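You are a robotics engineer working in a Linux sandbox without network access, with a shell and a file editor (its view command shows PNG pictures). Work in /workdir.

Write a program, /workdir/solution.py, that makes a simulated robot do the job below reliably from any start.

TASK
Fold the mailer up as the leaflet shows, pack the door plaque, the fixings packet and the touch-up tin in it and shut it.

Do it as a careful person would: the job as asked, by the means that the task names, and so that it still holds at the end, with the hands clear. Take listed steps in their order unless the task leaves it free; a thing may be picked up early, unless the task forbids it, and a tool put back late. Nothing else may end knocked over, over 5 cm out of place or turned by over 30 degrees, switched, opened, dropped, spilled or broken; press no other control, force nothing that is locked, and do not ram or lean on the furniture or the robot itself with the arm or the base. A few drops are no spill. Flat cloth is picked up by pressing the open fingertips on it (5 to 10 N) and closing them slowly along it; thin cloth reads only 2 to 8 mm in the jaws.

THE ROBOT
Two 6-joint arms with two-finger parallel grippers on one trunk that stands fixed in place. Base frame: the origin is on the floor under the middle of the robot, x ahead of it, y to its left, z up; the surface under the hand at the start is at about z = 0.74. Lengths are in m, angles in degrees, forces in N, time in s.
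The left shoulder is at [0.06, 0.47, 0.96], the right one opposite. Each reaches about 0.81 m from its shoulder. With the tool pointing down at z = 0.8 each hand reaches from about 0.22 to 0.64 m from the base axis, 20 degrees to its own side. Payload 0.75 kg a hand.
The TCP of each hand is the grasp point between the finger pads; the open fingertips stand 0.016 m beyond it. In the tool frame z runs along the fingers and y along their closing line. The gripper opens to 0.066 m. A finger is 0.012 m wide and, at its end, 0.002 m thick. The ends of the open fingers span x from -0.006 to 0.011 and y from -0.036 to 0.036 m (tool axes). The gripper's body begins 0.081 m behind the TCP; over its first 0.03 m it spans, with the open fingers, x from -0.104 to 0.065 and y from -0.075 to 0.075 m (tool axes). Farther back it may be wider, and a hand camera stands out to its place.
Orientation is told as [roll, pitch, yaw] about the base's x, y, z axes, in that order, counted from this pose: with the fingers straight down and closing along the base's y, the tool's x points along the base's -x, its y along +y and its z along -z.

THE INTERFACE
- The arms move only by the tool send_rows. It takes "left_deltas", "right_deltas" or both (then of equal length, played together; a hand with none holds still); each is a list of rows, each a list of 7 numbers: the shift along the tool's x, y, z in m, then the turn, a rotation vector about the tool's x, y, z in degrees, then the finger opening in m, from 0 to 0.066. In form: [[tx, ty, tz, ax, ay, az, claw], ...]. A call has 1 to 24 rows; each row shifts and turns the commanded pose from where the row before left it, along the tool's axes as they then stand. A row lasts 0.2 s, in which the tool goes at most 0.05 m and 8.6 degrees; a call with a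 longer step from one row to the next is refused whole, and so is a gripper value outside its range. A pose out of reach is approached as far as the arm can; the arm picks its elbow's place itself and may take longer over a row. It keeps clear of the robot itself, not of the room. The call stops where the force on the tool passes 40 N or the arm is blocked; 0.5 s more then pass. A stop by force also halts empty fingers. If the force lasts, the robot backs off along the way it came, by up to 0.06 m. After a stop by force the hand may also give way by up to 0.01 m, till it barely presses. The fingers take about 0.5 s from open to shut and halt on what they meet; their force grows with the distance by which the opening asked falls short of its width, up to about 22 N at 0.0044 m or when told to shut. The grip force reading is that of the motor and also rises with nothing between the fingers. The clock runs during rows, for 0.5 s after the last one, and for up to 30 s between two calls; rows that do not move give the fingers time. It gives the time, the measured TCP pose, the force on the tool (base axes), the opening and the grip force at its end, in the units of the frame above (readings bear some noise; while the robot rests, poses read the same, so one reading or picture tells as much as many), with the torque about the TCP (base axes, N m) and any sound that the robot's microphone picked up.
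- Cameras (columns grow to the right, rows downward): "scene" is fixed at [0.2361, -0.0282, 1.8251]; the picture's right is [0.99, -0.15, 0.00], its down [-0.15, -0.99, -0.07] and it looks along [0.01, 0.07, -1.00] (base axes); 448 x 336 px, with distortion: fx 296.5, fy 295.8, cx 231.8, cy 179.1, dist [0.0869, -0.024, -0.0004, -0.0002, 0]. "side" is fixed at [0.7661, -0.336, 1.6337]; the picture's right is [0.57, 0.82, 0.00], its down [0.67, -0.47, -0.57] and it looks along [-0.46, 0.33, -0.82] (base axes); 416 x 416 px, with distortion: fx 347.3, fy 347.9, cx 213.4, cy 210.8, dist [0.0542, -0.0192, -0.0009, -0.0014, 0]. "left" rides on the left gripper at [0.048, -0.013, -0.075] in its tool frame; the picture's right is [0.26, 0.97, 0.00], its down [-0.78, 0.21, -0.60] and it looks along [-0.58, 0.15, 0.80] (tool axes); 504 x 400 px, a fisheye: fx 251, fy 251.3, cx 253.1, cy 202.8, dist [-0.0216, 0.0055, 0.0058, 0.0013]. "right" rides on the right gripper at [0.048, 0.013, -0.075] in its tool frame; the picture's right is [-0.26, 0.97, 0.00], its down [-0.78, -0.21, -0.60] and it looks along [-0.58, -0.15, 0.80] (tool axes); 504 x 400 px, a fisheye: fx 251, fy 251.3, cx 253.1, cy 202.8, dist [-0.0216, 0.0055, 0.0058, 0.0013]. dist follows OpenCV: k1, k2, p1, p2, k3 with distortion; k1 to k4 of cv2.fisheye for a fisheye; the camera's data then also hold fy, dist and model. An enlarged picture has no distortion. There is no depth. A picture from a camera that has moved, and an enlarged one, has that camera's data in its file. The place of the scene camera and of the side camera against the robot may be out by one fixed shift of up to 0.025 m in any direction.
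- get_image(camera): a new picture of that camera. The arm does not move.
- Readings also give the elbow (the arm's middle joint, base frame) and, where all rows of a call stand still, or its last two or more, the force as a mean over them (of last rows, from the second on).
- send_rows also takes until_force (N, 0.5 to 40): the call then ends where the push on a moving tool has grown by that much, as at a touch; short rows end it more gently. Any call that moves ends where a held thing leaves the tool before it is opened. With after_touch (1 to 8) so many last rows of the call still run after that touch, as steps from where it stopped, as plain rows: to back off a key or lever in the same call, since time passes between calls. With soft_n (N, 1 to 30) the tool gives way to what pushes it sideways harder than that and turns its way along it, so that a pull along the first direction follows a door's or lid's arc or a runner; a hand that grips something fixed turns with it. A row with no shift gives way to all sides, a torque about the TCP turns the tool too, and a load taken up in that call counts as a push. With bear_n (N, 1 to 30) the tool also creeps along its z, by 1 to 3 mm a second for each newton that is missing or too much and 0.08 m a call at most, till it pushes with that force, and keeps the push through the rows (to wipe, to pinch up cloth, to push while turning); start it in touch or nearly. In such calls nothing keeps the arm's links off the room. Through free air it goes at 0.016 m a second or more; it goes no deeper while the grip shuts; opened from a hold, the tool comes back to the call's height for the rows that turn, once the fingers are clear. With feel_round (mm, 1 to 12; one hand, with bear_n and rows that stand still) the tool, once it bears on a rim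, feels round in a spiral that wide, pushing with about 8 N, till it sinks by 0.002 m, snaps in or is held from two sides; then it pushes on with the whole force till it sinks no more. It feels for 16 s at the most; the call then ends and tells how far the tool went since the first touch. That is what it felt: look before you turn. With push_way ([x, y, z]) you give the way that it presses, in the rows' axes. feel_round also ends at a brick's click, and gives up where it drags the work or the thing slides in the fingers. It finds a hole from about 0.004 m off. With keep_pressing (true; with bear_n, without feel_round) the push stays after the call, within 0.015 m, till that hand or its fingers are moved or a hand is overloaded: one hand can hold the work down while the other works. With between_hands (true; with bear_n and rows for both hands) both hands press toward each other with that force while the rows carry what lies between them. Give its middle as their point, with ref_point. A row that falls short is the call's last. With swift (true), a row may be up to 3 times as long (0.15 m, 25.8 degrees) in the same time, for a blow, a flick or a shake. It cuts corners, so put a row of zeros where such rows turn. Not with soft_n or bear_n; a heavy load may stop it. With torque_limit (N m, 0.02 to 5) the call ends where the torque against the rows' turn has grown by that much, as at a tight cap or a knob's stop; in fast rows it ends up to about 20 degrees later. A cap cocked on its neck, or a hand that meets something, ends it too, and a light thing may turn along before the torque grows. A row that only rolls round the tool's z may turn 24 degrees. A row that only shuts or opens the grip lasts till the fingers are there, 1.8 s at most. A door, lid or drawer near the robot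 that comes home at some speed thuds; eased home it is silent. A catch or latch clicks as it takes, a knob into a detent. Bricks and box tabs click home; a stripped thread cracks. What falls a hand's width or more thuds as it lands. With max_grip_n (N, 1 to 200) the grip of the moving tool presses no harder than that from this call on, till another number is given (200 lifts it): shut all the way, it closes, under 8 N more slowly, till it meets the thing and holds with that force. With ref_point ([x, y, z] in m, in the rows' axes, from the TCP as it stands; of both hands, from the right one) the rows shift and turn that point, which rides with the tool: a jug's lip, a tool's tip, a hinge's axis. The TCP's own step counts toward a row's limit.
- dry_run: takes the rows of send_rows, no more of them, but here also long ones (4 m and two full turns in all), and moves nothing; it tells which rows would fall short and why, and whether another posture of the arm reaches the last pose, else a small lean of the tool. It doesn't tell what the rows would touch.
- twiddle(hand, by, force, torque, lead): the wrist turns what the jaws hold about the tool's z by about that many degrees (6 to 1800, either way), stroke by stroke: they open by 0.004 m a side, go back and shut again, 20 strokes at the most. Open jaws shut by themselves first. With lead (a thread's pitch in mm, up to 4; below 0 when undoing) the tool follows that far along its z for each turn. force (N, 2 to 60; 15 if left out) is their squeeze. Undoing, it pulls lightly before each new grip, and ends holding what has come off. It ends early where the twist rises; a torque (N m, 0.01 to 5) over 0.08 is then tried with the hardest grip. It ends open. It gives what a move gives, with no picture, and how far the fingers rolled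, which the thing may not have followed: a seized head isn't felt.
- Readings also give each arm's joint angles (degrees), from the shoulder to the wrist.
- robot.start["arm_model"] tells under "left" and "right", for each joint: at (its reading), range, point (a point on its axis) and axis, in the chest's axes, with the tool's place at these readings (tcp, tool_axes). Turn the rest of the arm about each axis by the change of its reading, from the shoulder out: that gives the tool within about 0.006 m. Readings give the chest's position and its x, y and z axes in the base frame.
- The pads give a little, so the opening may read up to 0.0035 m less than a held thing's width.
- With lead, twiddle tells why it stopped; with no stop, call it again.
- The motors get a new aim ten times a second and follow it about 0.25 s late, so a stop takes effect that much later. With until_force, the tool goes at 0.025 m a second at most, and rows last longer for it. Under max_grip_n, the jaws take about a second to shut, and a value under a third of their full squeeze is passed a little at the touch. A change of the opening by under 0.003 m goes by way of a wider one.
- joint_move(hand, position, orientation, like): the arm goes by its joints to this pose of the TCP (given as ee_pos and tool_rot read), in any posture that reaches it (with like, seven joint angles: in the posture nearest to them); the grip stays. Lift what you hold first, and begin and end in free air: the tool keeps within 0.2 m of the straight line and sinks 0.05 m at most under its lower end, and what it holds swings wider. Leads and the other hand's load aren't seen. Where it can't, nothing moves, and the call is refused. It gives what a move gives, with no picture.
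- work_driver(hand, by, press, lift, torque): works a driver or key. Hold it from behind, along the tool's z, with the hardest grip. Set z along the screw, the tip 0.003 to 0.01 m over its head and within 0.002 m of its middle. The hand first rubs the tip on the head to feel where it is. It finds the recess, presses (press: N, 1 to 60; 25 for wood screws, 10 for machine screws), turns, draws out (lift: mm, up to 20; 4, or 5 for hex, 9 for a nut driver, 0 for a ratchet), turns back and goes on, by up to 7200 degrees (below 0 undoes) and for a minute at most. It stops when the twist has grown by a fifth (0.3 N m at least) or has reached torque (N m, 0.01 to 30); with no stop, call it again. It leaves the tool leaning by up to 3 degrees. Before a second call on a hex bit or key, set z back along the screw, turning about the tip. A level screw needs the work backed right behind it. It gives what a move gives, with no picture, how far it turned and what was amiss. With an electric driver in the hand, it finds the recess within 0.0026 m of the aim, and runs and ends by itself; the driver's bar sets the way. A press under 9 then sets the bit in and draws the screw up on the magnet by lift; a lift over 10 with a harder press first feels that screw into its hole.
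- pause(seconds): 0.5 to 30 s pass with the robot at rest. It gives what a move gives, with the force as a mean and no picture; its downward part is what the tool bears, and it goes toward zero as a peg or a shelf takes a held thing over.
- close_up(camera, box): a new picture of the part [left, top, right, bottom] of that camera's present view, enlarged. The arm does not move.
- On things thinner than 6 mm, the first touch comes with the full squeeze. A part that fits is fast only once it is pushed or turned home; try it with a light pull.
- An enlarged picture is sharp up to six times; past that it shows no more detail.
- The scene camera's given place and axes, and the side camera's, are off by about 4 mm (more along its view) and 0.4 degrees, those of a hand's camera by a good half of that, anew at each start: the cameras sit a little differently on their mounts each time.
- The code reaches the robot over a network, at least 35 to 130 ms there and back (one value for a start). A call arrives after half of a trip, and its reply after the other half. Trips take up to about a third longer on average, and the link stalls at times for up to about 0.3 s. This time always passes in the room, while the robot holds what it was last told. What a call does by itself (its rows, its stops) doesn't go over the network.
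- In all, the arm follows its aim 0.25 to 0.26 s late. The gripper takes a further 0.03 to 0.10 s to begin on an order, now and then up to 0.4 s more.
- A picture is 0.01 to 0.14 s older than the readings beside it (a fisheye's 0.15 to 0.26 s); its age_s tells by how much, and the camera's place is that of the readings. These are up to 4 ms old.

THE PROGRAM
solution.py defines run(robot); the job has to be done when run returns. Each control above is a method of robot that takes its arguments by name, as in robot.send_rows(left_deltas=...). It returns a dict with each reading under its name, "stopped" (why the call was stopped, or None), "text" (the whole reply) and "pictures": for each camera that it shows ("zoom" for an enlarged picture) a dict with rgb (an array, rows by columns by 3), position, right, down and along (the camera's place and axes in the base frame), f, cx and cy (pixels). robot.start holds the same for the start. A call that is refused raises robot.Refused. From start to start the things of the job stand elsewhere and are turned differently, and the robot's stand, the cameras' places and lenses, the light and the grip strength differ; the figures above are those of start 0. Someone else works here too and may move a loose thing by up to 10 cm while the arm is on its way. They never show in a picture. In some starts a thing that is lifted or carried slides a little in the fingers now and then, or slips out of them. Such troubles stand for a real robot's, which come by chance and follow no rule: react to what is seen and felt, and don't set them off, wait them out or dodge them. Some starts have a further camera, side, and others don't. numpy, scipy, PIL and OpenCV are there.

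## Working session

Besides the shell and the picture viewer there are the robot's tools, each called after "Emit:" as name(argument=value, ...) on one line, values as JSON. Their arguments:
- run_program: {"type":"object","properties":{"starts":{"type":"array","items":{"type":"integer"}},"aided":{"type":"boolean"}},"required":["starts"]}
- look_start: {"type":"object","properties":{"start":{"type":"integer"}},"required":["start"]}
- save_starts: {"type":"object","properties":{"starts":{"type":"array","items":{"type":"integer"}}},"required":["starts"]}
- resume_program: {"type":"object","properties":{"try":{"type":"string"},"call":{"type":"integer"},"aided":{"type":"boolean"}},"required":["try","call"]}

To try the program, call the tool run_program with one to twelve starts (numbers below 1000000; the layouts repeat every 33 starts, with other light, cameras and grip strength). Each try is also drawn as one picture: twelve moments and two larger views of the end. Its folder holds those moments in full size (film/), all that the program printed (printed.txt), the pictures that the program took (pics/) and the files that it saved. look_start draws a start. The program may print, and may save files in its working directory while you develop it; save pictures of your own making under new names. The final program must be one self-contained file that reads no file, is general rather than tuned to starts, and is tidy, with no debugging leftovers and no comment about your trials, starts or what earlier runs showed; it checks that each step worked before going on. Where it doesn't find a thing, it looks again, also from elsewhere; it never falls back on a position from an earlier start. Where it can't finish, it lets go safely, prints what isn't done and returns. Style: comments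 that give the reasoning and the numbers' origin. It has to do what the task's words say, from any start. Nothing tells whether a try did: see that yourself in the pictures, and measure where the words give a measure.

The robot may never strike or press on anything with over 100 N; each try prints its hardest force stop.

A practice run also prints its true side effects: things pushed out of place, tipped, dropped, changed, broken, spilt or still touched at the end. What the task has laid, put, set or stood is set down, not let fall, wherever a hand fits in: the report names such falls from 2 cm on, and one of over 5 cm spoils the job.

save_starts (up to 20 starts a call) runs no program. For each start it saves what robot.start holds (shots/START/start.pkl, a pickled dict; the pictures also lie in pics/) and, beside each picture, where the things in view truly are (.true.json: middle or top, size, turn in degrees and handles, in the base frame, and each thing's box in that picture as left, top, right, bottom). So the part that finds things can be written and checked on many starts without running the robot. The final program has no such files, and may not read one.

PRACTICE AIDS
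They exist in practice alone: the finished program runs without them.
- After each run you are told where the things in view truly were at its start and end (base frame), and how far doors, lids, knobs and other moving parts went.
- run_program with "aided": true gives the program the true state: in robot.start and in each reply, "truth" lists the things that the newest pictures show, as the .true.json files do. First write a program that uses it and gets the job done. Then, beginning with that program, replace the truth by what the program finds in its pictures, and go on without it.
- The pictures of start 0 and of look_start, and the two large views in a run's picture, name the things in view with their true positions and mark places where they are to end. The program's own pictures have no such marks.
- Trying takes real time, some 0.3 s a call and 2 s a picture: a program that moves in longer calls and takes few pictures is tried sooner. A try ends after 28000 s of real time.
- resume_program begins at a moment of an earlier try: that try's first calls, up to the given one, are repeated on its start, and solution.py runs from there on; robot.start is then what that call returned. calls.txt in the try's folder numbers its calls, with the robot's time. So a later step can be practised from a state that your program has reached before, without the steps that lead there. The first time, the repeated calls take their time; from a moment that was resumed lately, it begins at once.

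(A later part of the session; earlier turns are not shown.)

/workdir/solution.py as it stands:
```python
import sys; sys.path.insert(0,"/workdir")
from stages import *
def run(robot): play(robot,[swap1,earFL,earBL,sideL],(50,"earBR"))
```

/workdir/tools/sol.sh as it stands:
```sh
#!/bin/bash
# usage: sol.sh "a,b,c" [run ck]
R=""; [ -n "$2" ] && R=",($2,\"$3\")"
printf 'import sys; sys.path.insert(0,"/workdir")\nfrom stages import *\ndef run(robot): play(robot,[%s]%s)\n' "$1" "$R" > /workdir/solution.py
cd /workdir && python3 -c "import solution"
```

```bash
cd /workdir; cat har.py; cat lib0.py; cat dry.py; cat /tmp/d.py
```

```text
"""development harness: stages with checkpoints"""
from dev import *
import glob
Body.take=_take=sys.modules['dev']._take
class Counted:
    def __init__(s,robot,n=0): s.__dict__.update(r=robot,n=n,start=robot.start,Refused=robot.Refused)
    def __getattr__(s,k):
        f=getattr(s.r,k)
        def g(**a):
            s.n+=1; return f(**a)
        return g
class S: pass
def save(s,name):
    B=s.B; rb=B.robot; rp=B.reply; B.robot=None; B.reply={k:v for k,v in rp.items() if k!='pictures'}
    pickle.dump((s,rb.n,rb.start),open(f'ck_{name}.pkl','wb')); B.robot=rb; B.reply=rp; print(f'== {name} call {rb.n}')
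def play(robot,stages,resume=None):
    if resume:
        s,n,st=pickle.load(open(glob.glob('/workdir/runs/%03d_*/ck_%s.pkl'%resume)[0],'rb')); s.B.robot=Counted(robot,n); s.B.robot.start=st
        d=max(np.abs(np.array(robot.start[h+'_ee_pos'])-s.B.reply[h+'_ee_pos']).max() for h in HANDS)
        if d>.001: print('RESUME MISMATCH',d)
    else:
        s=S(); s.B,s.box=begin(Counted(robot))
    for f in stages:
        f(s); save(s,f.__name__)
def see(s,*cams):
    T={}
    for c in cams or('scene','side'):
        if c in s.B.robot.start['pictures']: r=s.B.robot.get_image(camera=c); T.update({t['name']:t for t in r['truth']})
    s.B.reply=dict(s.B.reply,truth=list(T.values())); LAST.update(tang(s.B.reply))
def shot(s,P=(0,0,30),half=60,cam='side'):
    r=zoom(s.B.robot,cam,s.B.robot.start['pictures'][cam],s.box.p(*P),half); return r
def ints(v): return str(np.round(v).astype(int).tolist()).replace(' ','')
def st(s,tag,keys=None,f=(0,0),force=False):
    B,box=s.B,s.box; r=B.reply; m=truth(r).get('mailer'); t=tang(r); o=f'{tag} {r["time"]:.0f}s'
    for h,k in zip(HANDS,f):
        if k is not None: o+=f' {h[0].upper()}'+ints(box.tip(B.arm[h],k))+('F'+ints(box.R.T@B.arm[h].force) if force else '')
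    if m: o+=' M'+str(box.inv(np.array(m['centre'])).round().astype(int).tolist()).replace(' ','')+f"{m['yaw']-np.degrees(box.yaw):+.0f} t{m['tilt']}"
    print(o,' '.join(f'{k}={v:g}' for k,v in sorted(t.items()) if (k in keys if keys else abs(v)>.9)))
def drag(s,to,X=110,Y=40,F=5.5,lean=15,az=0):
    B,box=s.B,s.box
    P=lambda b,z,f=0,v=(0,0):{h:[b.pose((g*X,Y,z),mir(tilt(lean,az),g),[-1,0,0],F=(0,0,-f))] for h,g in SG.items()}
    B.move(**P(box,60),free=True); B.move(**P(box,12),free=True)
    B.move(**{h:P(box,3)[h]+P(box,3,F)[h] for h in SG},step=.005)
    n=int(max(np.linalg.norm(to.o-box.o),abs(to.yaw-box.yaw)*X/1000)/.006)+1
    W=[P(Box(*(box.o+(to.o-box.o)*t)[:2],box.yaw+(to.yaw-box.yaw)*t),3,F) for t in np.arange(1,n+1)/n]
    B.move(**{h:[w[h][0] for w in W]+[None] for h in SG}); s.box=to; st(s,'dragged',force=True)
    B.move(**{h:P(to,3)[h]+P(to,12)[h]+P(to,60)[h] for h in SG},step=.015)
    s.box=tbox(B.reply)
LOC=pickle.load(open('/workdir/cache/loc.pkl','rb')); LAST={}
def tbox(r):
    T=truth(r); LAST.update(tang(r)); F=fold(LAST); A,W=[],[]
    if 'mailer' in T: A.append([0,0]); W.append(T['mailer']['centre'][:2])
    now=tang(r)
    for n,t in T.items():
        if 'now' not in t: continue
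        k=SHORT[n[7:]]; j=k; ok=True
        while PANELS[j]['parent']: ok&=j in now; j=PANELS[j]['parent']
        if ok:
            for p,w in zip(LOC[k],(t['centre'],t['pivot'])): A.append((F[k][:3,:3]@p+F[k][:3,3])[:2]); W.append(w[:2])
    A=np.array(A)/1000; W=np.array(W); a,w=A-A.mean(0),W-W.mean(0)
    yaw=np.arctan2(np.sum(a[:,0]*w[:,1]-a[:,1]*w[:,0]),np.sum(a*w)) if len(A)>3 else np.radians(T['mailer']['yaw'])
    return Box(*(W.mean(0)-rot([0,0,yaw])[:2,:2]@A.mean(0)),yaw)
def fix(s): s.box=tbox(s.B.reply); return s.box
def torque(th,most,k):
    """hinge moment at th degrees for a hinge that has been bent to `most` before"""
    most=max(most,th,5); return max(0,k*np.radians(th-.58*(most-5)))
def RX(d): return rot([np.radians(d),0,0])
def notch(box,th,X,r,alpha,off,g,t=-1.5,most=0,T=0,k=1.0,load=1):
    """lower finger under the back wall's right corner"""
    Q=RX(th); a,o=np.radians([alpha,off]); ax=Q@np.array([np.cos(a)*np.cos(o),np.sin(a)*np.cos(o),np.sin(o)])
    f=load*torque(th,most,k)/(r/1000)
    return box.pose(Q@[X,r,t]+[0,54,1.5],-ax,-Q[:,2],g,1,Q@[0,-T*f,f])
def ori(lean,az,roll):
    z=tilt(lean,az); a=np.radians(az); y0=np.array([np.sin(a),-np.cos(a),0]); return z,rot(z*np.radians(roll))@y0
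def goto(s,to,tol=.008):
    for i in range(3):
        if np.linalg.norm(to.o-s.box.o)<tol and abs(to.yaw-s.box.yaw)<.045: break
        drag(s,Box(*(to.o+.07*(to.o-s.box.o))[:2],to.yaw+.2*(to.yaw-s.box.yaw)),Y=40 if min(to.o[0],s.box.o[0])<.34 else 0)
    print('at',s.box.o.round(3).tolist(),round(np.degrees(s.box.yaw),1))
def ex(s,*skip,**ang):
    s.ang=dict(getattr(s,'ang',{}),**ang); s.skip=skip
def snap(s): pass
def angs(s): return dict(LAST,**tang(s.B.reply))
import numpy as np, time
from scipy.spatial.transform import Rotation as Rot
np.set_printoptions(precision=4,suppress=True,linewidth=200)
R0=np.diag([-1.,1,-1])
def rpy2R(a): return Rot.from_euler('xyz',a,degrees=True).as_matrix()@R0
def R2rpy(R): return Rot.from_matrix(R@R0).as_euler('xyz',degrees=True)
class Bot:
    def __init__(s,robot):
        s.r=robot; s.last=robot.start
        s.cmd={h:[np.array(s.last[h+'_ee_pos']),rpy2R(s.last[h+'_tool_rot']),min(.066,s.last[h+'_opening'])] for h in('left','right')}
    def meas(s,h): return np.array(s.last[h+'_ee_pos']),rpy2R(s.last[h+'_tool_rot'])
    def path(s,h,wps,step=.03,ang=7):
        p,R,g=s.cmd[h]; out=[]
        for w in wps:
            p2=p if w[0] is None else np.array(w[0],float); R2=R if w[1] is None else w[1]; g2=g if len(w)<3 or w[2] is None else w[2]
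            rv=Rot.from_matrix(R.T@R2).as_rotvec()
            n=int(max(1,np.ceil(np.linalg.norm(p2-p)/step),np.ceil(np.degrees(np.linalg.norm(rv))/ang)))
            for i in range(1,n+1): out.append((p+(p2-p)*i/n,R@Rot.from_rotvec(rv*i/n).as_matrix(),g2))
            p,R,g=p2,R2,g2
        return out
    def go(s,left=None,right=None,step=.03,ang=7,**kw):
        P={h:s.path(h,w,step,ang) for h,w in(('left',left),('right',right)) if w}
        n=max(map(len,P.values()))
        for h in P: P[h]+= [P[h][-1]]*(n-len(P[h]))
        for k in range(0,n,24):
            a={}
            for h in P:
                p,R,g=s.cmd[h]; rows=[]
                for p2,R2,g2 in P[h][k:k+24]:
                    rows.append([*map(float,R.T@(p2-p)),*map(float,Rot.from_matrix(R.T@R2).as_rotvec(degrees=True)),float(g2)]); p,R,g=p2,R2,g2
                a[h+'_deltas']=rows; s.cmd[h]=[p,R,g]
            s.last=s.r.send_rows(**a,**kw)
            if s.last['stopped']:
                print('STOP',s.last['stopped'])
                if 'measured one' in s.last['stopped']:
                    for h in s.cmd: s.cmd[h][:2]=s.meas(h)
                break
        return s.last
    def show(s,tag=''):
        for h in('left','right'):
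            p,R=s.meas(h); c=s.cmd[h]
            print(tag,h,'t',s.last['time'],'p',p,'err mm',((p-c[0])*1000).round(1),'rot err',Rot.from_matrix(R@c[1].T).as_rotvec(degrees=True).round(1),'F',s.last[h+'_wrist_force'],'open',s.last[h+'_opening'])
import cv2
def project(c,P):
    P=np.atleast_2d(P)-c['position']; x=P@c['right'];y=P@c['down'];z=P@c['along']
    m=c.get('model'); fy=c.get('fy',c['f'])
    if m=='fisheye':
        r=np.hypot(x,y)+1e-12; th=np.arctan2(r,z); k=c['dist']
        d=th*(1+k[0]*th**2+k[1]*th**4+k[2]*th**6+k[3]*th**8); u,v=d*x/r,d*y/r
    else:
        u,v=x/z,y/z
        if m=='radial':
            k1,k2,p1,p2,k3=c['dist']; r2=u*u+v*v; s=1+k1*r2+k2*r2**2+k3*r2**3
            u,v=u*s+2*p1*u*v+p2*(r2+2*u*u),v*s+p1*(r2+2*v*v)+2*p2*u*v
    return np.stack([c['f']*u+c['cx'],fy*v+c['cy']],1)
def zoom(robot,cam,c,P,half):
    u,v=project(c,P)[0]; H,W=c['rgb'].shape[:2]
    hw=half; hh=half*H/W
    u=min(max(u,hw),W-hw); v=min(max(v,hh),H-hh)
    return robot.close_up(camera=cam,box=[int(u-hw),int(v-hh),int(u+hw),int(v+hh)])
def frame(z,y):
    z=np.array(z,float);z/=np.linalg.norm(z); y=np.array(y,float);y-=z*(y@z);y/=np.linalg.norm(y)
    return np.stack([np.cross(y,z),y,z],1)
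def truth(r):
    return {t['name']:t for t in r.get('truth',[])}
def angs(r):
    T=truth(r); o=[]
    for n in sorted(T):
        if 'now' in T[n] and abs(T[n]['now'])>.4: o.append(f"{''.join(w[0] if w in('left','right','front','back') and len(n.split())>3 else w[:5] for w in n.split()[1:])}={T[n]['now']}")
    m=T.get('mailer',{})
    return f"{m.get('centre')} {m.get('yaw')} t{m.get('tilt')} "+' '.join(o)
class MF:
    def __init__(s,r):
        m=truth(r)['mailer']; s.o=np.array([*m['centre'][:2],.740]); s.R=Rot.from_euler('z',m['yaw'],degrees=True).as_matrix()
    def p(s,x,y,z): return s.o+s.R@np.array([x,y,z])/1000
    def inv(s,p): return s.R.T@(p-s.o)*1000
    def pose(s,tip,z,y,g=0,finger=0):
        R=s.R@frame(z,y)
        return (s.p(*tip)-R@np.array([0,finger*g/2,.016]),R,g)
    def tip(s,b,h,finger=0):
        p,R=b.meas(h); return s.inv(p+R@np.array([0,finger*b.last[h+'_opening']/2,.016])).round(1)
"""dry run of stages: clearances along every move"""
import sys; sys.path.insert(0,'/workdir')
import chk, har, stages, inspect
from chk import *
def run(names,box,ang,start=None,thr=5,pic=None):
    s=har.S(); s.box=box; s.ang=dict(ang); s.skip=(); B=s.B=Body(type('R',(),dict(start=START,pause=lambda *a,**k:None,get_image=lambda *a,**k:None))())
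    B.take=lambda r:r; B.settle=lambda *a,**k:True; s.dry=True
    for h,pose in (start(s) if start else {}).items():
        a=B.arm[h]; a.goal_q=a.q=solve(h,*pose[:2]); a.grip=pose[2]
    def send(plan,**o):
        worst={}; n=len(next(iter(plan.values())))
        for i in range(n):
            P={}; M={}
            for h in plan: B.arm[h].goal_q,B.arm[h].grip,B.arm[h].push=plan[h][i]; B.arm[h].q=plan[h][i][0]
            for h,a in B.arm.items():
                pose=(*a.goal,a.grip)
                if h in plan:
                    m,P[h]=margins(s.box,h,pose,[s.ang],skip=('floor',)+tuple(s.skip)); d=np.degrees(a.goal_q); m.pop('ftable')
                    m.update(shoulder=(66-d[1])*2,elbow=d[2]-35,wrist=min(abs(d[4])-8,120-d[4])*2,roll=172-abs(d[5]))
                    M.update({h[0].upper()+k:v for k,v in m.items()})
                else: P[h]=pts(s.box,h,pose)
            M['hands']=cKDTree(P['left']).query(P['right'])[0].min()-8
            for k,v in M.items():
                if v<worst.get(k,(thr,))[0]: worst[k]=(v,i)
        f=[x for x in inspect.stack() if x.filename.endswith('stages.py') and x.function!='<lambda>'][0]
        if worst: print(f'{f.function}:{f.lineno} n={n}',' '.join(f'{k}={v:.0f}@{i}' for k,(v,i) in sorted(worst.items(),key=lambda kv:kv[1])))
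        s.P=P; return True
    B.send=send
    for k in('st','see','shot','fix'): setattr(stages,k,lambda *a,**k:None)
    stages.angs=lambda s:s.ang
    sc=[]; stages.snap=lambda s:sc.append((s.P,dict(s.ang)))
    for n in names.split(','): getattr(stages,n)(s)
    if sc: picture(sc[:3],sc=.7)
    return s
import sys; sys.path.insert(0,'/workdir')
from dry import *
run('back3,tilt1,front2,earFR,earBR',Box(.419,-.031,np.radians(-93.6)),dict(back=21,lid=10),lambda s:dict(left=s.box.pose((-110,0,90),tilt(15,180),[-1,0,0]),right=s.box.pose((110,0,90),tilt(15,0),[-1,0,0])))
```

```bash
cd /workdir; cat chk.py; cat vis.py; cat vis2.py; python3 /tmp/d.py
```

```text
"""offline reach / clearance checks"""
from dev import *
from scipy.spatial import cKDTree
def boxpts(x,y,z,d=5):
    g=[np.linspace(a,b,max(2,int((b-a)/d)+1)) for a,b in(x,y,z)]
    P=np.stack(np.meshgrid(*g),-1).reshape(-1,3)
    on=np.any([(P[:,i]==g[i][0])|(P[:,i]==g[i][-1]) for i in range(3)],0); return P[on]
def finger():
    P=[]
    for h in np.r_[0:30:2,30:85:4]:
        w=np.interp(h,[0,46,60,85],[4.7,19.5,27,27]); cx=np.interp(h,[0,46],[3,1.5])
        yi=np.interp(h,[0,60,85],[0,6,6]); yo=np.interp(h,[0,47,55,85],[2.1,24,25.5,25.5]); wo=np.interp(h,[0,31,60,85],[4.7,12,20,20])
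        for t in np.linspace(-1,1,7): P+=[[cx+t*w,yi,16.3-h],[cx+t*wo,yo,16.3-h]]
        for s in(1,-1):
            for t in(.33,.66): P.append([cx+s*(w+(wo-w)*t),yi+(yo-yi)*t,16.3-h])
    return np.array(P)
FING=finger()
def BODY(h):
    s=-1 if h=='left' else 1
    return np.vstack([boxpts((-20,20),(-73,73),(-105,-72),7),boxpts((42,65),(s*13-14,s*13+14),(-95,-64),7),boxpts((20,55),(-10,10),(-120,-95),9),
      boxpts((-104,-55),(-23,23),(-135,-84),8),boxpts((-60,-20),(-20,20),(-150,-110),9),boxpts((-30,30),(-38,38),(-200,-105),10)])
BODYS={h:BODY(h) for h in HANDS}
def handpts(h,p,R,g):
    F=FING+[0,g*500,0]; return p+np.vstack([F,F*[1,-1,1],BODYS[h]])@R.T/1000
TIPMASK=np.r_[FING[:,2]>12,FING[:,2]>12,np.zeros(len(BODYS['left']),bool)]
def paneldist(P,ang):
    """P in box frame mm -> {panel: signed clearance of each point}"""
    out={}
    for k,M in fold(ang).items():
        Q=(P-[0,0,1.5]-M[:3,3])@M[:3,:3]; poly=PANELS[k]['poly']; a=poly; b=np.roll(poly,-1,0); e=b-a
        d=Q[:,None,:2]-a; t=np.clip((d*e).sum(2)/(e*e).sum(1),0,1); dist=np.linalg.norm(d-t[...,None]*e,axis=2).min(1)
        cr=((a[:,1]>Q[:,None,1])!=(b[:,1]>Q[:,None,1]))&(Q[:,None,0]<e[:,0]*(Q[:,None,1]-a[:,1])/np.where(e[:,1]==0,1e-9,e[:,1])+a[:,0])
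        ins=cr.sum(1)%2==1; dz=np.abs(Q[:,2])-1.5
        out[k]=np.where(ins,dz,np.hypot(dist,np.maximum(dz,0)))
    return out
START=pickle.load(open('/workdir/shots/27/start.pkl','rb'))
ARMS={h:Arm(h,START) for h in HANDS}
def check(box,ang,tag='',near=8,q0=None,**poses):
    s=f'{tag:10s}'; P={}
    for h,(p,R,g,*_) in poses.items():
        a=ARMS[h]; q=a.q
        p0,R0,_=a.fk(q); dr=rotvec(R0.T@R)
        for t in np.linspace(0,1,8)[1:]:
            if q is not None: q=a.ik(p0+(p-p0)*t,R0@rot(dr*t),q)
        s+=f' {h[0].upper()}:'+('NOIK' if q is None else str(np.degrees(q).round().astype(int).tolist()).replace(' ','')+('LIM' if np.any(q<a.limits[:,0]+.05)|np.any(q>a.limits[:,1]-.05) else ''))
        W=handpts(h,p,R,g); P[h]=(W-box.o)@box.R*1000
        s+=f' lowbody{P[h][2*len(FING):,2].min():.0f}'
        for k,d in paneldist(P[h],ang).items():
            m=d[~TIPMASK].min()
            if m<near and not (k=='floor' and m>3): s+=f' {k}={m:.0f}'
    if len(P)==2: s+=f' | hands {cKDTree(P["left"]).query(P["right"])[0].min():.0f}'
    print(s); return P
def picture(scenes,out='/workdir/view/a.png',sc=.9):
    rows=[]
    for P,ang in scenes:
        ims=[]
        for u,v,o in(((1,0,0),(0,1,0),(270,290)),((1,0,0),(0,0,1),(270,400)),((0,1,0),(0,0,1),(240,400))):
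            im=np.full((int(440*sc),int(540*sc),3),255,np.uint8); pr=lambda Q:(np.stack([Q@u+o[0],o[1]-Q@v],1)*sc).astype(int)
            for h,c in(('left',(200,120,0)),('right',(0,120,230))):
                for x,y in pr(P[h]) if h in P else []: cv2.circle(im,(int(x),int(y)),1,c,-1)
            for k,M in fold(ang).items():
                Q=np.c_[PANELS[k]['poly'],np.zeros(len(PANELS[k]['poly']))]@M[:3,:3].T+M[:3,3]+[0,0,1.5]; cv2.polylines(im,[pr(Q).astype(np.int32)],True,(0,0,0),1,cv2.LINE_AA)
            ims.append(im)
        rows.append(np.hstack(ims))
    cv2.imwrite(out,np.vstack(rows))
def ori(lean,az,roll):
    """tool z, y: leaning toward az; roll=0: fingers close along the level line across the lean, camera up; 90: closing in the lean's plane"""
    z=tilt(lean,az); a=np.radians(az); y0=np.array([np.sin(a),-np.cos(a),0]); return z,rot(z*np.radians(roll))@y0
def solve(h,p,R):
    a=ARMS[h]; best=None
    for q0 in (a.q,a.q+[0,.3,0,.8,-.5,0],a.q+[0,.3,0,-.8,-.5,0]):
        q=a.ik(p,R,q0)
        if q is None: continue
        q=(q+np.pi)%(2*np.pi)-np.pi
        if q[4]<0: q=q+[0,0,0,np.pi,-2*q[4],np.pi]; q=(q+np.pi)%(2*np.pi)-np.pi
        return q
HGT=np.r_[16.3-FING[:,2],16.3-FING[:,2]]
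def margins(box,h,pose,angs,others=(),skip=()):
    p,R,g=pose[:3]; W=handpts(h,p,R,g); P=(W-box.o)@box.R*1000; n=2*len(FING); m={}
    m['table']=P[n:,2].min()-6; m['ftable']=((P[:n,2]-min(P[:n][HGT<3,2].min(),3))/np.maximum(HGT,1))[HGT>10].min()*100
    m['stand']=np.maximum(W[:,0]-.21,W[:,2]-.85).min()*1000
    far=np.r_[HGT>14,np.ones(len(P)-n,bool)]; w=np.r_[np.clip(50/np.maximum(HGT,1),1,3),np.ones(len(P)-n)]
    for ang in angs:
        for k,d in paneldist(P[far],ang).items():
            if k not in skip: m[k]=min(m.get(k,99),((d-(0 if True else 2))*w[far]).min())
    for O in others: m['hand']=min(m.get('hand',99),O.query(P)[0].min()-8)
    return m,P
def jm(h,pose):
    q=solve(h,*pose[:2]); a=ARMS[h]
    if q is None: return {'ik':-99},None
    d=np.degrees(q); lim=np.degrees(a.limits)
    return {'shoulder':(66-d[1])*2,'elbow':d[2]-35,'wrist':min(d[4]-10,120-d[4])*2,'roll':165-abs(d[5]),'fore':150-abs(d[3])},d
def best(box,h,tip,angs,g=0,finger=0,others=(),skip=(),leans=range(0,65,10),azs=range(0,360,15),rolls=range(0,360,30),top=4,cond=None):
    out=[]; trees=[cKDTree(O) for O in others]
    for l in leans:
        for az in (azs if l else list(azs)[:1]):
            for r in rolls:
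                z,y=ori(l,az,r)
                if cond and not cond(z,y): continue
                pose=box.pose(tip,z,y,g,finger); W=handpts(h,*pose[:3])
                if W[2*len(FING):,2].min()<TABLE+.005 or np.maximum(W[:,0]-.205,W[:,2]-.845).min()<0: continue
                m,P=margins(box,h,pose,angs,trees,skip); out.append([min(m.values()),l,az,r,m,pose])
    out.sort(key=lambda o:-o[0]); res=[]
    for o in out:
        if len(res)>=top and o[0]<res[top-1][0]: break
        j,q=jm(h,o[5]); o[4].update(j); o[0]=min(o[4].values()); res.append(o+[q]); res.sort(key=lambda o:-o[0])
    for o in res[:top]: print(f'  {h} {tip} lean {o[1]} az {o[2]} roll {o[3]}:',' '.join(f'{k}={v:.0f}' for k,v in sorted(o[4].items(),key=lambda kv:kv[1])[:4]),None if o[6] is None else o[6].round().astype(int).tolist())
    return res
def pts(box,h,pose): return (handpts(h,*pose[:3])-box.o)@box.R*1000
def report(box,h,pose,angs,tag='',others=(),skip=()):
    m,P=margins(box,h,pose,angs,[cKDTree(O) for O in others],skip); j,q=jm(h,pose); m.update(j)
    print(tag,h,' '.join(f'{k}={v:.0f}' for k,v in sorted(m.items(),key=lambda kv:kv[1])[:5]),None if q is None else q.round().astype(int).tolist()); return P
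import numpy as np, cv2
from scipy.spatial.transform import Rotation as Rot
from lib0 import project
def rot(v): return cv2.Rodrigues(np.asarray(v,float))[0]
T=1.5
def _panels():
    P={}
    def sym(h): return h+[(-x,y) for x,y in h[::-1]]
    notch=[(11*np.cos(a),-118.7+11*np.sin(a)) for a in np.radians([90,67,45,22,0])]
    # name: parent, pivot, axis, outline
    P['floor']=(None,None,None,sym([(93.3,-54),(93.3,54)]))
    P['front']=('floor',(0,-54),(-1,0),sym(notch[1:]+[(89.9,-118.7),(89.9,-54)]))
    P['back']=('floor',(0,54),(1,0),sym([(89.9,54),(89.9,118.9)]))
    P['lid']=('back',(0,118.9),(1,0),sym([(82,118.9),(82,223.6)]))
    P['tuck']=('lid',(0,223.6),(1,0),sym([(77,223.6)]+[(55+22*np.cos(a),260+22*np.sin(a)) for a in np.radians([0,22,45,67,90])]))
    ear=[(89.9,57.2),(135.5,57.2),(139,61),(139,100.4),(114.5,114.7),(89.9,116)]
    for s,n in((1,'R'),(-1,'L')):
        def add(name,parent,x,poly): P[name+n]=(parent,(s*x,0),(0,-s),[(s*a,b) for a,b in poly])
        add('outer','floor',93.3,[(93.3,-54),(98,-55),(158.3,-55),(158.3,55),(98,55),(93.3,54)])
        add('top','outer'+n,158.3,[(158.3,-50.5),(165.2,-50.5),(165.2,50.5),(158.3,50.5)])
        h=[(165.2,-50),(226.8,-48),(226.8,-39),(230.2,-36.5),(230.2,-20),(226.8,-17.5)]
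        add('inner','top'+n,165.2,h+[(a,-b) for a,b in h[::-1]])
        add('earB','back',89.9,ear); add('earF','front',89.9,[(a,-b) for a,b in ear])
        add('wing','lid',82,[(82,122),(90,122.3),(96.5,124.8),(109.3,132.6),(118.6,141),(128.3,152.5),(137.3,165.4),(137.3,196.5),(82,217)])
    out={}
    for k,(pa,pv,ax,poly) in P.items():
        poly=np.array(poly,float)
        if cv2.contourArea(poly.astype(np.float32),True)<0: poly=poly[::-1]
        out[k]=dict(parent=pa,poly=poly,pivot=None if pv is None else np.array([*pv,0.]),axis=None if ax is None else np.array([*ax,0.]))
    return out
PANELS=_panels()
def _samples(step=5):
    for k,p in PANELS.items():
        pts=[];tan=[];free=[]
        for a,b in zip(p['poly'],np.roll(p['poly'],-1,0)):
            L=np.linalg.norm(b-a); t=(b-a)/L; n=np.array([t[1],-t[0]]); m=max(1,int(L/step))
            if L<4: continue
            for i in range(m):
                q=a+t*L*(i+.5)/m
                pts.append([*q,0]); tan.append([*t,0])
                free.append(not any(cv2.pointPolygonTest(o['poly'].astype(np.float32),tuple(map(float,q+.6*n)),False)>0 for j,o in PANELS.items() if j!=k))
        if k=='floor':
            for sx in(1,-1):
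                for sy in(1,-1):
                    for d in(-7.5,-2.5,2.5,7.5):
                        for e in(1,-1): pts.append([sx*86.4+e*2.5,sy*28.2+d,0]); tan.append([0,-e,0]); free.append(True)
                    for e in(1,-1): pts.append([sx*86.4,sy*28.2+e*11.4,0]); tan.append([e,0,0]); free.append(True)
        p['pts'],p['tan'],p['free']=np.array(pts),np.array(tan),np.array(free)
_samples()
def fold(ang):
    """4x4 placement of each panel in the box frame (mm) for hinge angles in degrees"""
    F={}
    for k,p in PANELS.items():
        M=np.eye(4)
        if p['parent']:
            R=rot(p['axis']*np.radians(ang.get(k,0))); M[:3,:3]=R; M[:3,3]=p['pivot']-R@p['pivot']; M=F[p['parent']]@M
        F[k]=M
    return F
FLAT=np.vstack([p['pts'][p['free']] for p in PANELS.values()])+[0,0,T]
FLATN=np.cross(np.vstack([p['tan'][p['free']] for p in PANELS.values()]),[0,0,1])
def sample(img,uv):
    uv=np.asarray(uv,np.float32); sh=uv.shape[:-1]; uv=uv.reshape(-1,2); n=len(uv)
    pad=(-n)%1000; uv=np.vstack([uv,np.zeros((pad,2),np.float32)]).reshape(-1,1000,2)
    return cv2.remap(img,uv,None,cv2.INTER_LINEAR,borderMode=cv2.BORDER_CONSTANT,borderValue=float('nan')).reshape(-1)[:n].reshape(sh)
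def classes(rgb):
    """+1 card, -1 coloured background, 0 dark"""
    f=cv2.GaussianBlur(rgb.astype(np.float32),(0,0),1)+4; lo=f.min(2); 
    top=np.percentile(lo,97); white=np.median(f[lo>.85*top],0)
    g=f/white; sat=1-g.min(2)/g.max(2)
    S=np.zeros(lo.shape,np.float32); S[(sat>.25)&(g.max(2)>.2)]=-1; S[(sat<.18)&(g.min(2)>.55)]=1
    return S,g
def moved(c,w,t,about):
    R=rot(w); d=dict(c)
    for k in('right','down','along'): d[k]=R@c[k]
    d['position']=about+R@(c['position']-about)+t
    return d
def fit_cam(c,o,Rb,about,coarse=True):
    """true camera pose from the flat blank; turn about `about` and shift"""
    S,g=classes(c['rgb']); W=lambda P:o+P@Rb.T/1000
    x=np.zeros(6)
    if coarse:
        Sb=cv2.GaussianBlur(S,(0,0),2); Pi,Po=W(FLAT[::3]-6*FLATN[::3]),W(FLAT[::3]+6*FLATN[::3]); PP=np.vstack([Pi,Po]); sg=np.r_[np.ones(len(Pi)),-np.ones(len(Po))]
        G=np.radians(np.arange(-8,8.1,2)); best=-1e9
        for w in np.stack(np.meshgrid(G,G,G),-1).reshape(-1,3):
            s=np.nansum(sample(Sb,project(moved(c,w,0,about),PP))*sg)
            if s>best: best,x[:3]=s,w
    I=np.ascontiguousarray(cv2.GaussianBlur(g.min(2),(0,0),.7)).astype(np.float32)
    P=W(FLAT); N=FLATN@Rb.T; sig=np.array([.1,.1,.1,.02,.02,.02])
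    for r in(16,12,8,6,4,3,3):
        cc=moved(c,x[:3],x[3:],about); uv=project(cc,P); t=project(cc,P+np.cross([0,0,1],N)*.001)-uv
        n=np.stack([t[:,1],-t[:,0]],1); n/=np.linalg.norm(n,axis=1,keepdims=True); n*=np.sign(np.sum(n*(project(cc,P+N*.001)-uv),1))[:,None]
        d=np.arange(-r-2,r+2.1,.5); pr=sample(I,uv[:,None]+d[None,:,None]*n[:,None])
        gr=(pr[:,:-4]-pr[:,4:])*(pr[:,:-4]>.55); gr=np.nan_to_num(gr); dd=d[2:-2]
        j=np.argmax(gr*np.exp(-.5*(dd/r)**2)*(np.abs(dd)<=r),1); j=np.clip(j,1,len(dd)-2); i=np.arange(len(j))
        a,b_,e=gr[i,j-1],gr[i,j],gr[i,j+1]; off=dd[j]+.5*np.clip(.5*(a-e)/np.minimum(a-2*b_+e,-1e-6),-1,1)
        ok=(b_>.15)&np.isfinite(pr).all(1)&((P-cc['position'])@cc['along']>0)
        if ok.sum()<12: return None
        tg=uv+off[:,None]*n
        for it in range(4):
            f=lambda x:np.sum((project(moved(c,x[:3],x[3:],about),P[ok])-tg[ok])*n[ok],1)
            r0=f(x); J=np.stack([(f(x+1e-5*e)-r0)/1e-5 for e in np.eye(6)],1); w=1/(1+(r0/max(.6,r/6))**2)**2
            H=J.T@(J*w[:,None])+np.diag(1/sig**2); x=x-np.linalg.solve(H,J.T@(w*r0)+x/sig**2)
    return dict(x=x,n=int((np.abs(r0)<1).sum()),rms=float(np.sqrt(np.sum(w*r0**2)/w.sum())),cov=np.linalg.inv(H),cam=moved(c,x[:3],x[3:],about),res=r0,ok=ok)
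def draw(c,o,Rb,ang={},sc=1,col=(255,0,0)):
    im=cv2.resize(c['rgb'],None,fx=sc,fy=sc,interpolation=cv2.INTER_CUBIC); F=fold(ang)
    for k,p in PANELS.items():
        P=(p['pts']+[0,0,T])@F[k][:3,:3].T+F[k][:3,3]
        for u in (project(c,o+P@Rb.T/1000)+.5)*sc-.5:
            if np.all(np.abs(u)<5000): cv2.circle(im,tuple(np.round(u).astype(int).tolist()),1,col,-1)
    return im
from core import *
from vis import PANELS, fold, FLAT, FLATN, sample, classes, T, draw

def finger_edges(gap):
    P, along = [], []
    for s in (1, -1):
        a, b = np.array([7.74, 0, 16.3]), np.array([-1.69, 0, 16.3])
        for p, q, ts in ((a, b, np.linspace(.2, .8, 6)), (b, np.array([-17.95, 4.27, -30]), np.linspace(.06, .8, 10)),
                         (np.array([14.47, 14.4, -15]), a + [0, 2.14, 0], np.linspace(.2, .92, 10))):
            P += [((p + (q - p) * t) / 1000 + [0, gap / 2, 0]) * [1, s, 1] for t in ts]
            along += [unit(q - p) * [s, 1, s]] * len(ts)
    return np.array(P), np.array(along)

def gauss_newton(f, x, prior, scale, rounds=3):
    for _ in range(rounds):
        r = f(x)
        J = np.stack([(f(x + 1e-5 * e) - r) / 1e-5 for e in np.eye(len(x))], 1)
        w = 1 / (1 + (r / scale) ** 2) ** 2
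        H = J.T @ (J * w[:, None])
        x = x - np.linalg.solve(H + np.diag(prior ** -2.), J.T @ (w * r) + x / prior ** 2)
    return x, r, H

def fit_mount(c, gap):
    I = cv2.GaussianBlur(np.minimum(c["rgb"][..., 0], 150).astype(np.float32), (0, 0), .6)
    P, along = finger_edges(gap)
    x = np.zeros(6)
    for r in (20, 12, 8, 5, 3, 2, 2):
        cc = nudged(c, x, c["position"])
        uv = project(cc, P)
        t = project(cc, P + along * 1e-4) - uv
        n = t[:, ::-1] * [-1, 1] / np.linalg.norm(t, axis=1, keepdims=True)
        d = np.arange(-r - 1.5, r + 1.6, .25)
        prof = sample(I, uv[:, None] + d[:, None] * n[:, None])
        rise = prof[:, 12:] - prof[:, :-12]
        target, ok = uv + d[6:-6][rise.argmax(1)][:, None] * n, rise.max(1) > 15
        x, res, H = gauss_newton(lambda x: np.sum((project(nudged(c, x, c["position"]), P) - target) * n, 1)[ok],
                                 x, 3 * Arm.PRIOR[11:], max(.5, r / 5))
    return x, H, np.sum(np.abs(res) < .7) / len(P)

def cam_axes(c):
    return np.stack([c["right"], c["down"], c["along"]], 1)

def sqrt_info(H, floor):
    C = np.linalg.inv(H + np.eye(len(H))) + np.diag(floor ** 2)
    return np.linalg.cholesky(np.linalg.inv(C)).T

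def fit_arm(arm, views, mount, box_o, box_R):
    """views: (q, camera in tool axes, fitted camera in the world, point it was fitted about, information)"""
    def residuals(th):
        out = [th / Arm.PRIOR, mount[1] @ (th[11:] - mount[0])]
        for q, c_tool, seen, about, W in views:
            c = arm.camera(c_tool, q, th)
            Q = cam_axes(seen) @ cam_axes(c).T
            r = W @ np.r_[rotvec(Q), seen["position"] - about - Q @ (c["position"] - about)]
            out.append(r / (1 + r @ r / 25) ** .4)
        return np.concatenate(out)
    s = least_squares(residuals, arm.th, x_scale=Arm.PRIOR)
    return s.x, np.linalg.norm(s.fun[23:].reshape(-1, 6), axis=1)
back3:36 n=7 RearBR=-2@4 RwingR=-2@5 Rtable=1@5
back3:37 n=17 RearBR=-4@0 RwingR=-4@0 Rback=4@0
back3:42 n=6 hands=4@4Traceback (most recent call last):
  File "/tmp/d.py", line 3, in <module>
    run('back3,tilt1,front2,earFR,earBR',Box(.419,-.031,np.radians(-93.6)),dict(back=21,lid=10),lambda s:dict(left=s.box.pose((-110,0,90),tilt(15,180),[-1,0,0]),right=s.box.pose((110,0,90),tilt(15,0),[-1,0,0])))
    ~~~^^^^^^^^^^^^^^^^^^^^^^^^^^^^^^^^^^^^^^^^^^^^^^^^^^^^^^^^^^^^^^^^^^^^^^^^^^^^^^^^^^^^^^^^^^^^^^^^^^^^^^^^^^^^^^^^^^^^^^^^^^^^^^^^^^^^^^^^^^^^^^^^^^^^^^^^^^^^^^^^^^^^^^^^^^^^^^^^^^^^^^^^^^^^^^^^^^^^^^^^^^^^
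  File "/workdir/dry.py", line 32, in run
    for n in names.split(','): getattr(stages,n)(s)
                               ~~~~~~~~~~~~~~~~~^^^
  File "/workdir/stages.py", line 43, in back3
    B.move(left=[H2(s,7),s.box.pose((35,-45,35),*ori(40,245,30)),s.box.pose((-60,-75,45),*ori(40,225,30)),s.box.pose((-190,-70,70),*ori(35,200,30))]); p('alone')
    ~~~~~~^^^^^^^^^^^^^^^^^^^^^^^^^^^^^^^^^^^^^^^^^^^^^^^^^^^^^^^^^^^^^^^^^^^^^^^^^^^^^^^^^^^^^^^^^^^^^^^^^^^^^^^^^^^^^^^^^^^^^^^^^^^^^^^^^^^^^^^^^^^
  File "/workdir/core.py", line 221, in move
    raise Trouble(f"the {h} hand cannot reach {np.round(p + dp * k / n, 3)} {q if q is None else np.degrees(q).round()}")
core.Trouble: the left hand cannot reach [0.35 0.08 0.81] [  52.   25.  119. -231.    3.  197.]
```

View /workdir/start0/pics/000_side.png

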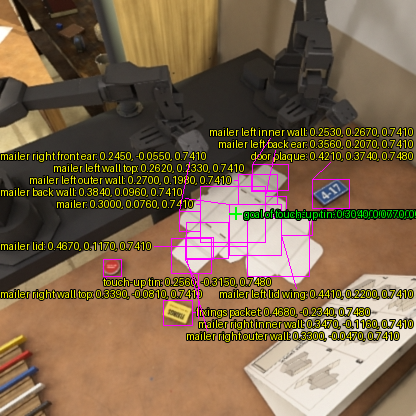

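```bash
cd /workdir; sed -i 's/s.box.pose((-60,-75,45),\*ori(40,225,30)),s.box.pose((-190,-70,70),\*ori(35,200,30))/s.box.pose((-60,-75,45),*ori(38,255,30)),s.box.pose((-190,-70,60),*ori(22,255,30))/' stages.py; python3 /tmp/d.py
```

```text
back3:36 n=7 RearBR=-2@4 RwingR=-2@5 Rtable=1@5
back3:37 n=17 RearBR=-4@0 RwingR=-4@0 Rback=4@0
back3:42 n=6 hands=4@4
back3:43 n=17 Llid=-1@0 Ltuck=-1@5 hands=4@0
0.0662
front2:67 n=10 hands=1@6
front2:68 n=10 hands=4@2
0.0662
0.0662
ear:86 n=6 Rback=-1@5 RwingR=1@5
ear:87 n=6 RwingR=-1@3 Rback=-1@0
0.0662
ear:89 n=10 RwingR=-1@0 Rback=-1@2
```

```bash
cd /workdir; tools/sol.sh back3,tilt1,front2,earFR,earBR 46 out
```

```text
(no output)
```

Emit:
resume_program(try="046_start27", call=29, aided=true)

```text
start 27: the program ran to its end; ended at 159 s after 57 calls; force stops 0; side effects: none; picture: runs/053_start27/film.png
truly, at the start (base frame, m): mailer middle [0.324, -0.002, 0.741], turned -87.0 degrees; door plaque middle [0.3, 0.336, 0.748], turned 127.0 degrees; mailer inside top [0.328, -0.002, 0.743], turned -87.0 degrees; fixings packet middle [0.381, -0.291, 0.748], turned 132.0 degrees; touch-up tin middle [0.486, -0.314, 0.748], turned -162.0 degrees; mailer left back ear middle [0.403, 0.116, 0.741], turned to 0.0 degrees (shut 90.0, open 0.0); mailer left lid wing middle [0.49, 0.112, 0.741], turned to 0.0 degrees (shut 90.0, open 0.0); mailer left outer wall middle [0.317, 0.124, 0.741], turned to -0.0 degrees (shut 90.0, open 0.0); mailer left wall top middle [0.316, 0.16, 0.741], turned to 0.0 degrees (shut 90.0, open 0.0); mailer back wall middle [0.41, 0.002, 0.741], turned to -0.0 degrees (shut 90.0, open 0.0); mailer left inner wall middle [0.314, 0.195, 0.741], turned to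 0.0 degrees (shut 90.0, open 0.0); mailer lid middle [0.495, 0.006, 0.741], turned to -0.0 degrees (shut 90.0, open 0.0); mailer left front ear middle [0.233, 0.107, 0.741], turned to -0.0 degrees (shut 90.0, open 0.0); mailer tuck flap middle [0.576, 0.011, 0.741], turned to -0.0 degrees (shut 90.0, open 0.0); mailer front wall middle [0.238, -0.006, 0.741], turned to 0.0 degrees (shut 90.0, open 0.0); mailer right back ear middle [0.414, -0.111, 0.741], turned to 0.0 degrees (shut 90.0, open 0.0)
truly, at the end (base frame, m): mailer middle [0.364, 0.085, 0.741], turned -124.0 degrees; door plaque middle [0.3, 0.336, 0.748], turned 127.0 degrees; mailer inside top [0.367, 0.083, 0.743], turned -124.0 degrees; fixings packet middle [0.39, -0.3, 0.748], turned 119.0 degrees; touch-up tin middle [0.486, -0.314, 0.748], turned -162.0 degrees; mailer right outer wall middle [0.293, -0.019, 0.742], turned to 0.0 degrees (shut 90.0, open 0.0); mailer front wall middle [0.292, 0.134, 0.742], turned to 0.3 degrees (shut 90.0, open 0.0); mailer back wall middle [0.423, 0.046, 0.769], turned to 58.5 degrees (shut 90.0, open 0.0); mailer right front ear middle [0.23, 0.039, 0.742], turned to 0.4 degrees (shut 90.0, open 0.0); mailer right back ear middle [0.358, -0.048, 0.768], turned to 1.4 degrees (shut 90.0, open 0.0); mailer right lid wing middle [0.403, -0.069, 0.84], turned to 0.7 degrees (shut 90.0, open 0.0); mailer right wall top middle [0.273, -0.049, 0.742], turned to 0.4 degrees (shut 90.0, open 0.0); mailer right inner wall middle [0.254, -0.078, 0.742], turned to 0.1 degrees (shut 90.0, open 0.0); mailer lid middle [0.462, 0.019, 0.84], turned to -4.1 degrees (shut 90.0, open 0.0); mailer left outer wall middle [0.434, 0.19, 0.742], turned to 0.0 degrees (shut 90.0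, open 0.0); mailer left front ear middle [0.357, 0.227, 0.742], turned to 0.9 degrees (shut 90.0, open 0.0)
truly, parts that move: mailer left back ear turns from 90 (shut) to 0 (open) degrees: 0 at the start, -0.3 to 0.1 on the way, -0.2 at the end; mailer left lid wing turns from 90 (shut) to 0 (open) degrees: 0 at the start, 0 to 0 on the way, 0 at the end; mailer left outer wall turns from 90 (shut) to 0 (open) degrees: -0 at the start, -0 to 0.5 on the way, 0 at the end; mailer left wall top turns from 90 (shut) to 0 (open) degrees: 0 at the start, 0 to 0.7 on the way, 0.5 at the end; mailer back wall turns from 90 (shut) to 0 (open) degrees: -0 at the start, -0 to 133.3 on the way, 58.5 at the end; mailer left inner wall turns from 90 (shut) to 0 (open) degrees: 0 at the start, -0.1 to 0 on the way, -0 at the end; mailer lid turns from 90 (shut) to 0 (open) degrees: -0 at the start, -28.4 to 9.5 on the way, -4.1 at the end; mailer left front ear turns from 90 (shut) to 0 (open) degrees: -0 at the start, -0 to 0.9 on the way, 0.9 at the end

raised 125s L[-23,-61,36]F[-8,-10,4] R[5,-11,8]F[0,-2,19] M[-22,-10,1]-5 t0 back=58.3 earFL=0.9 earFR=0.4 front=0.4 lid=-3.6 outerL=0
pinched 128s L[-24,-68,30]F[2,0,4] R[5,-11,8]F[1,-1,19] M[-22,-10,1]-5 t0 back=58.3 earFL=0.9 earFR=0.4 front=0.4 lid=-3.6 outerL=0
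0.0
off 131s L[-25,-68,28]F[1,0,5] R[148,-19,113]F[-9,6,-5] M[-22,-10,1]-5 t0 back=58.3 earFL=0.9 earFR=0.4 front=0.4 outerL=0
upright 134s L[-36,-70,6]F[2,3,5] R[150,-19,114]F[-9,7,-6] M[-22,-10,1]-5 t0 back=58.3 earFL=0.9 earFR=0.4 front=0.4 outerL=0
== front2 call 68
   >> 135.5 ["stopped in row 6 (right hand): the arm was blocked (arm near the robot's body); the commanded pose is now the measured one"]
   >> 136.7 ["right hand out of reach, approached as far as the arm can: row 3 (row 3: the arm would meet the robot's body; short by 0.017 m and 1.0 degrees)"]
behind 137s L[-10,-62,6] R[140,-69,50] M[-1,0,1]+0 t0 earFR=0.4 front=0.4
   >> 138.0 ["right hand out of reach, approached as far as the arm can: row 1 (row 1: the arm would meet the robot's body; short by 0.026 m and 1.0 degrees)"]
60 138s L[-10,-62,6] R[138,-65,49] M[-1,0,1]+0 t0 earFR=0.4 front=0.4
   >> 138.8 ["right hand out of reach, approached as far as the arm can: row 1 (row 1: the arm would meet the robot's body; short by 0.022 m and 1.0 degrees)"]
120 139s L[-10,-62,6] R[138,-65,49] M[-1,0,1]+0 t0 earFR=0.4 front=0.4
   >> 140.1 ["right hand out of reach, approached as far as the arm can: row 1 (row 1: the arm would meet the robot's body; short by 0.021 m and 1.0 degrees)"]
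shut 140s L[-10,-62,6] R[138,-76,49] M[-1,0,1]+0 t0 earFR=0.4 front=0.4
0.027
held 143s L[-10,-61,6] R[137,-75,49] M[-1,0,1]+0 t0 earFR=0.4 front=0.4
   >> 143.5 ["right hand out of reach, approached as far as the arm can: row 1 (row 1: the arm would meet the robot's body; short by 0.022 m and 1.0 degrees)"]
rest 144s L[-10,-61,6] R[137,-81,49] M[-1,0,1]+0 t0 earFR=0.4 front=0.4
== earFR call 77
behind 147s L[-9,-61,6] R[130,80,28] M[-4,-2,1]+0 t0 back=58.2 earBR=-0.6 lid=-3.7 wingR=0.7
60 149s L[-9,-61,6] R[108,22,36] M[-42,-28,2]-12 t0 back=58.5 earBR=1.9 lid=-3.9 wingR=0.7
120 151s L[-9,-61,7] R[75,26,33] M[-54,-32,1]-14 t0 back=58.5 earBR=1.4 lid=-4 wingR=0.7
shut 153s L[-9,-61,7] R[66,43,30] M[-54,-32,1]-14 t0 back=58.5 earBR=1.4 lid=-4 wingR=0.7
0.015
held 156s L[-9,-61,7] R[66,43,30] M[-54,-32,1]-14 t0 back=58.5 earBR=1.4 lid=-4 wingR=0.7
rest 158s L[-9,-61,7] R[167,40,76] M[-55,-35,1]-16 t0 back=58.5 earBR=1.4 lid=-4.1 wingR=0.7
== earBR call 86
```

```bash
cd /workdir; head -24 runs/053_start27/printed.txt; ls runs/053_start27/pics | tail -30
```

```text
held 75s R[113,130,21] M[0,0,1]-0 t0 back=21.2 earBR=0.1 front=0.2 lid=9.5 wingR=1.3
in 77s R[77,111,13] M[0,0,1]-0 t0 back=22.7 earBR=0.8 front=0.2 lid=9.5 wingR=1.9
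115 82s R[76,26,52] M[0,-1,1]-0 t0 back=119.4 earBR=1.3 front=0.2 lid=-3 wingR=-3.9
138 84s R[75,15,44] M[0,-1,1]-0 t0 back=133.3 earBR=0 front=0.1 lid=-28.4 wingR=-1.4
alone 88s R[77,5,35] M[-10,-31,2]-10 t0 back=104.3 earBR=-3.1 wingR=2.7
162 90s R[79,-2,18] M[-16,-39,2]-12 t0 back=101.4 earBR=-1.5 wingR=3.6
held 92s R[79,-2,18] M[-16,-39,2]-12 t0 back=101.4 earBR=-1.5 wingR=3.6
86 95s R[75,59,60] M[-26,-36,1]-9 t0 back=65.5 earBR=-1.4 lid=-8.2 wingR=1.4
== back3 call 49
pinched 103s L[-155,-62,65] R[71,61,58] M[-23,-13,2]-6 t0 back=64.7 earFL=0.9 lid=3.2 outerL=-0
0.0055
tilted 106s L[-25,-130,42] R[71,77,49] M[-22,-11,9]-4 t7 back=58.1 earFL=0.9 earFR=0.4 front=0.4 lid=0.8
under 108s L[-23,-97,10] R[72,78,49] M[-22,-10,3]-4 t2 back=52.6 earFL=0.9 earFR=0.4 front=0.4 lid=0.5 outerL=0
let go 111s L[-23,-96,10] R[140,93,91] M[-22,-11,1]-5 t0 back=58.3 earFL=0.9 earFR=0.4 front=0.4 lid=-3.6 outerL=0
== tilt1 call 57
above 120s L[-21,-95,10]F[-4,-3,4] R[9,-10,28]F[9,-3,7] M[-22,-11,1]-5 t0 back=58.3 earFL=0.9 earFR=0.4 front=0.4 lid=-3.6 outerL=0
held 122s L[-21,-95,10]F[-3,-2,5] R[5,-11,8]F[0,-1,18] M[-22,-10,1]-5 t0 back=58.3 earFL=0.9 earFR=0.4 front=0.4 lid=-3.6 outerL=0
raised 125s L[-23,-61,36]F[-8,-10,4] R[5,-11,8]F[0,-2,19] M[-22,-10,1]-5 t0 back=58.3 earFL=0.9 earFR=0.4 front=0.4 lid=-3.6 outerL=0
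pinched 128s L[-24,-68,30]F[2,0,4] R[5,-11,8]F[1,-1,19] M[-22,-10,1]-5 t0 back=58.3 earFL=0.9 earFR=0.4 front=0.4 lid=-3.6 outerL=0
0.0
off 131s L[-25,-68,28]F[1,0,5] R[148,-19,113]F[-9,6,-5] M[-22,-10,1]-5 t0 back=58.3 earFL=0.9 earFR=0.4 front=0.4 outerL=0
upright 134s L[-36,-70,6]F[2,3,5] R[150,-19,114]F[-9,7,-6] M[-22,-10,1]-5 t0 back=58.3 earFL=0.9 earFR=0.4 front=0.4 outerL=0
== front2 call 68
   >> 135.5 ["stopped in row 6 (right hand): the arm was blocked (arm near the robot's body); the commanded pose is now the measured one"]
064_zoom.json
064_zoom.png
068_scene.json
068_scene.png
069_side.json
069_side.png
073_scene.json
073_scene.png
074_side.json
074_side.png
077_scene.json
077_scene.png
078_side.json
078_side.png
082_scene.json
082_scene.png
083_side.json
083_side.png
090_scene.json
090_scene.png
091_side.json
091_side.png
100_scene.json
100_scene.png
101_side.json
101_side.png
110_scene.json
110_scene.png
111_side.json
111_side.png
```

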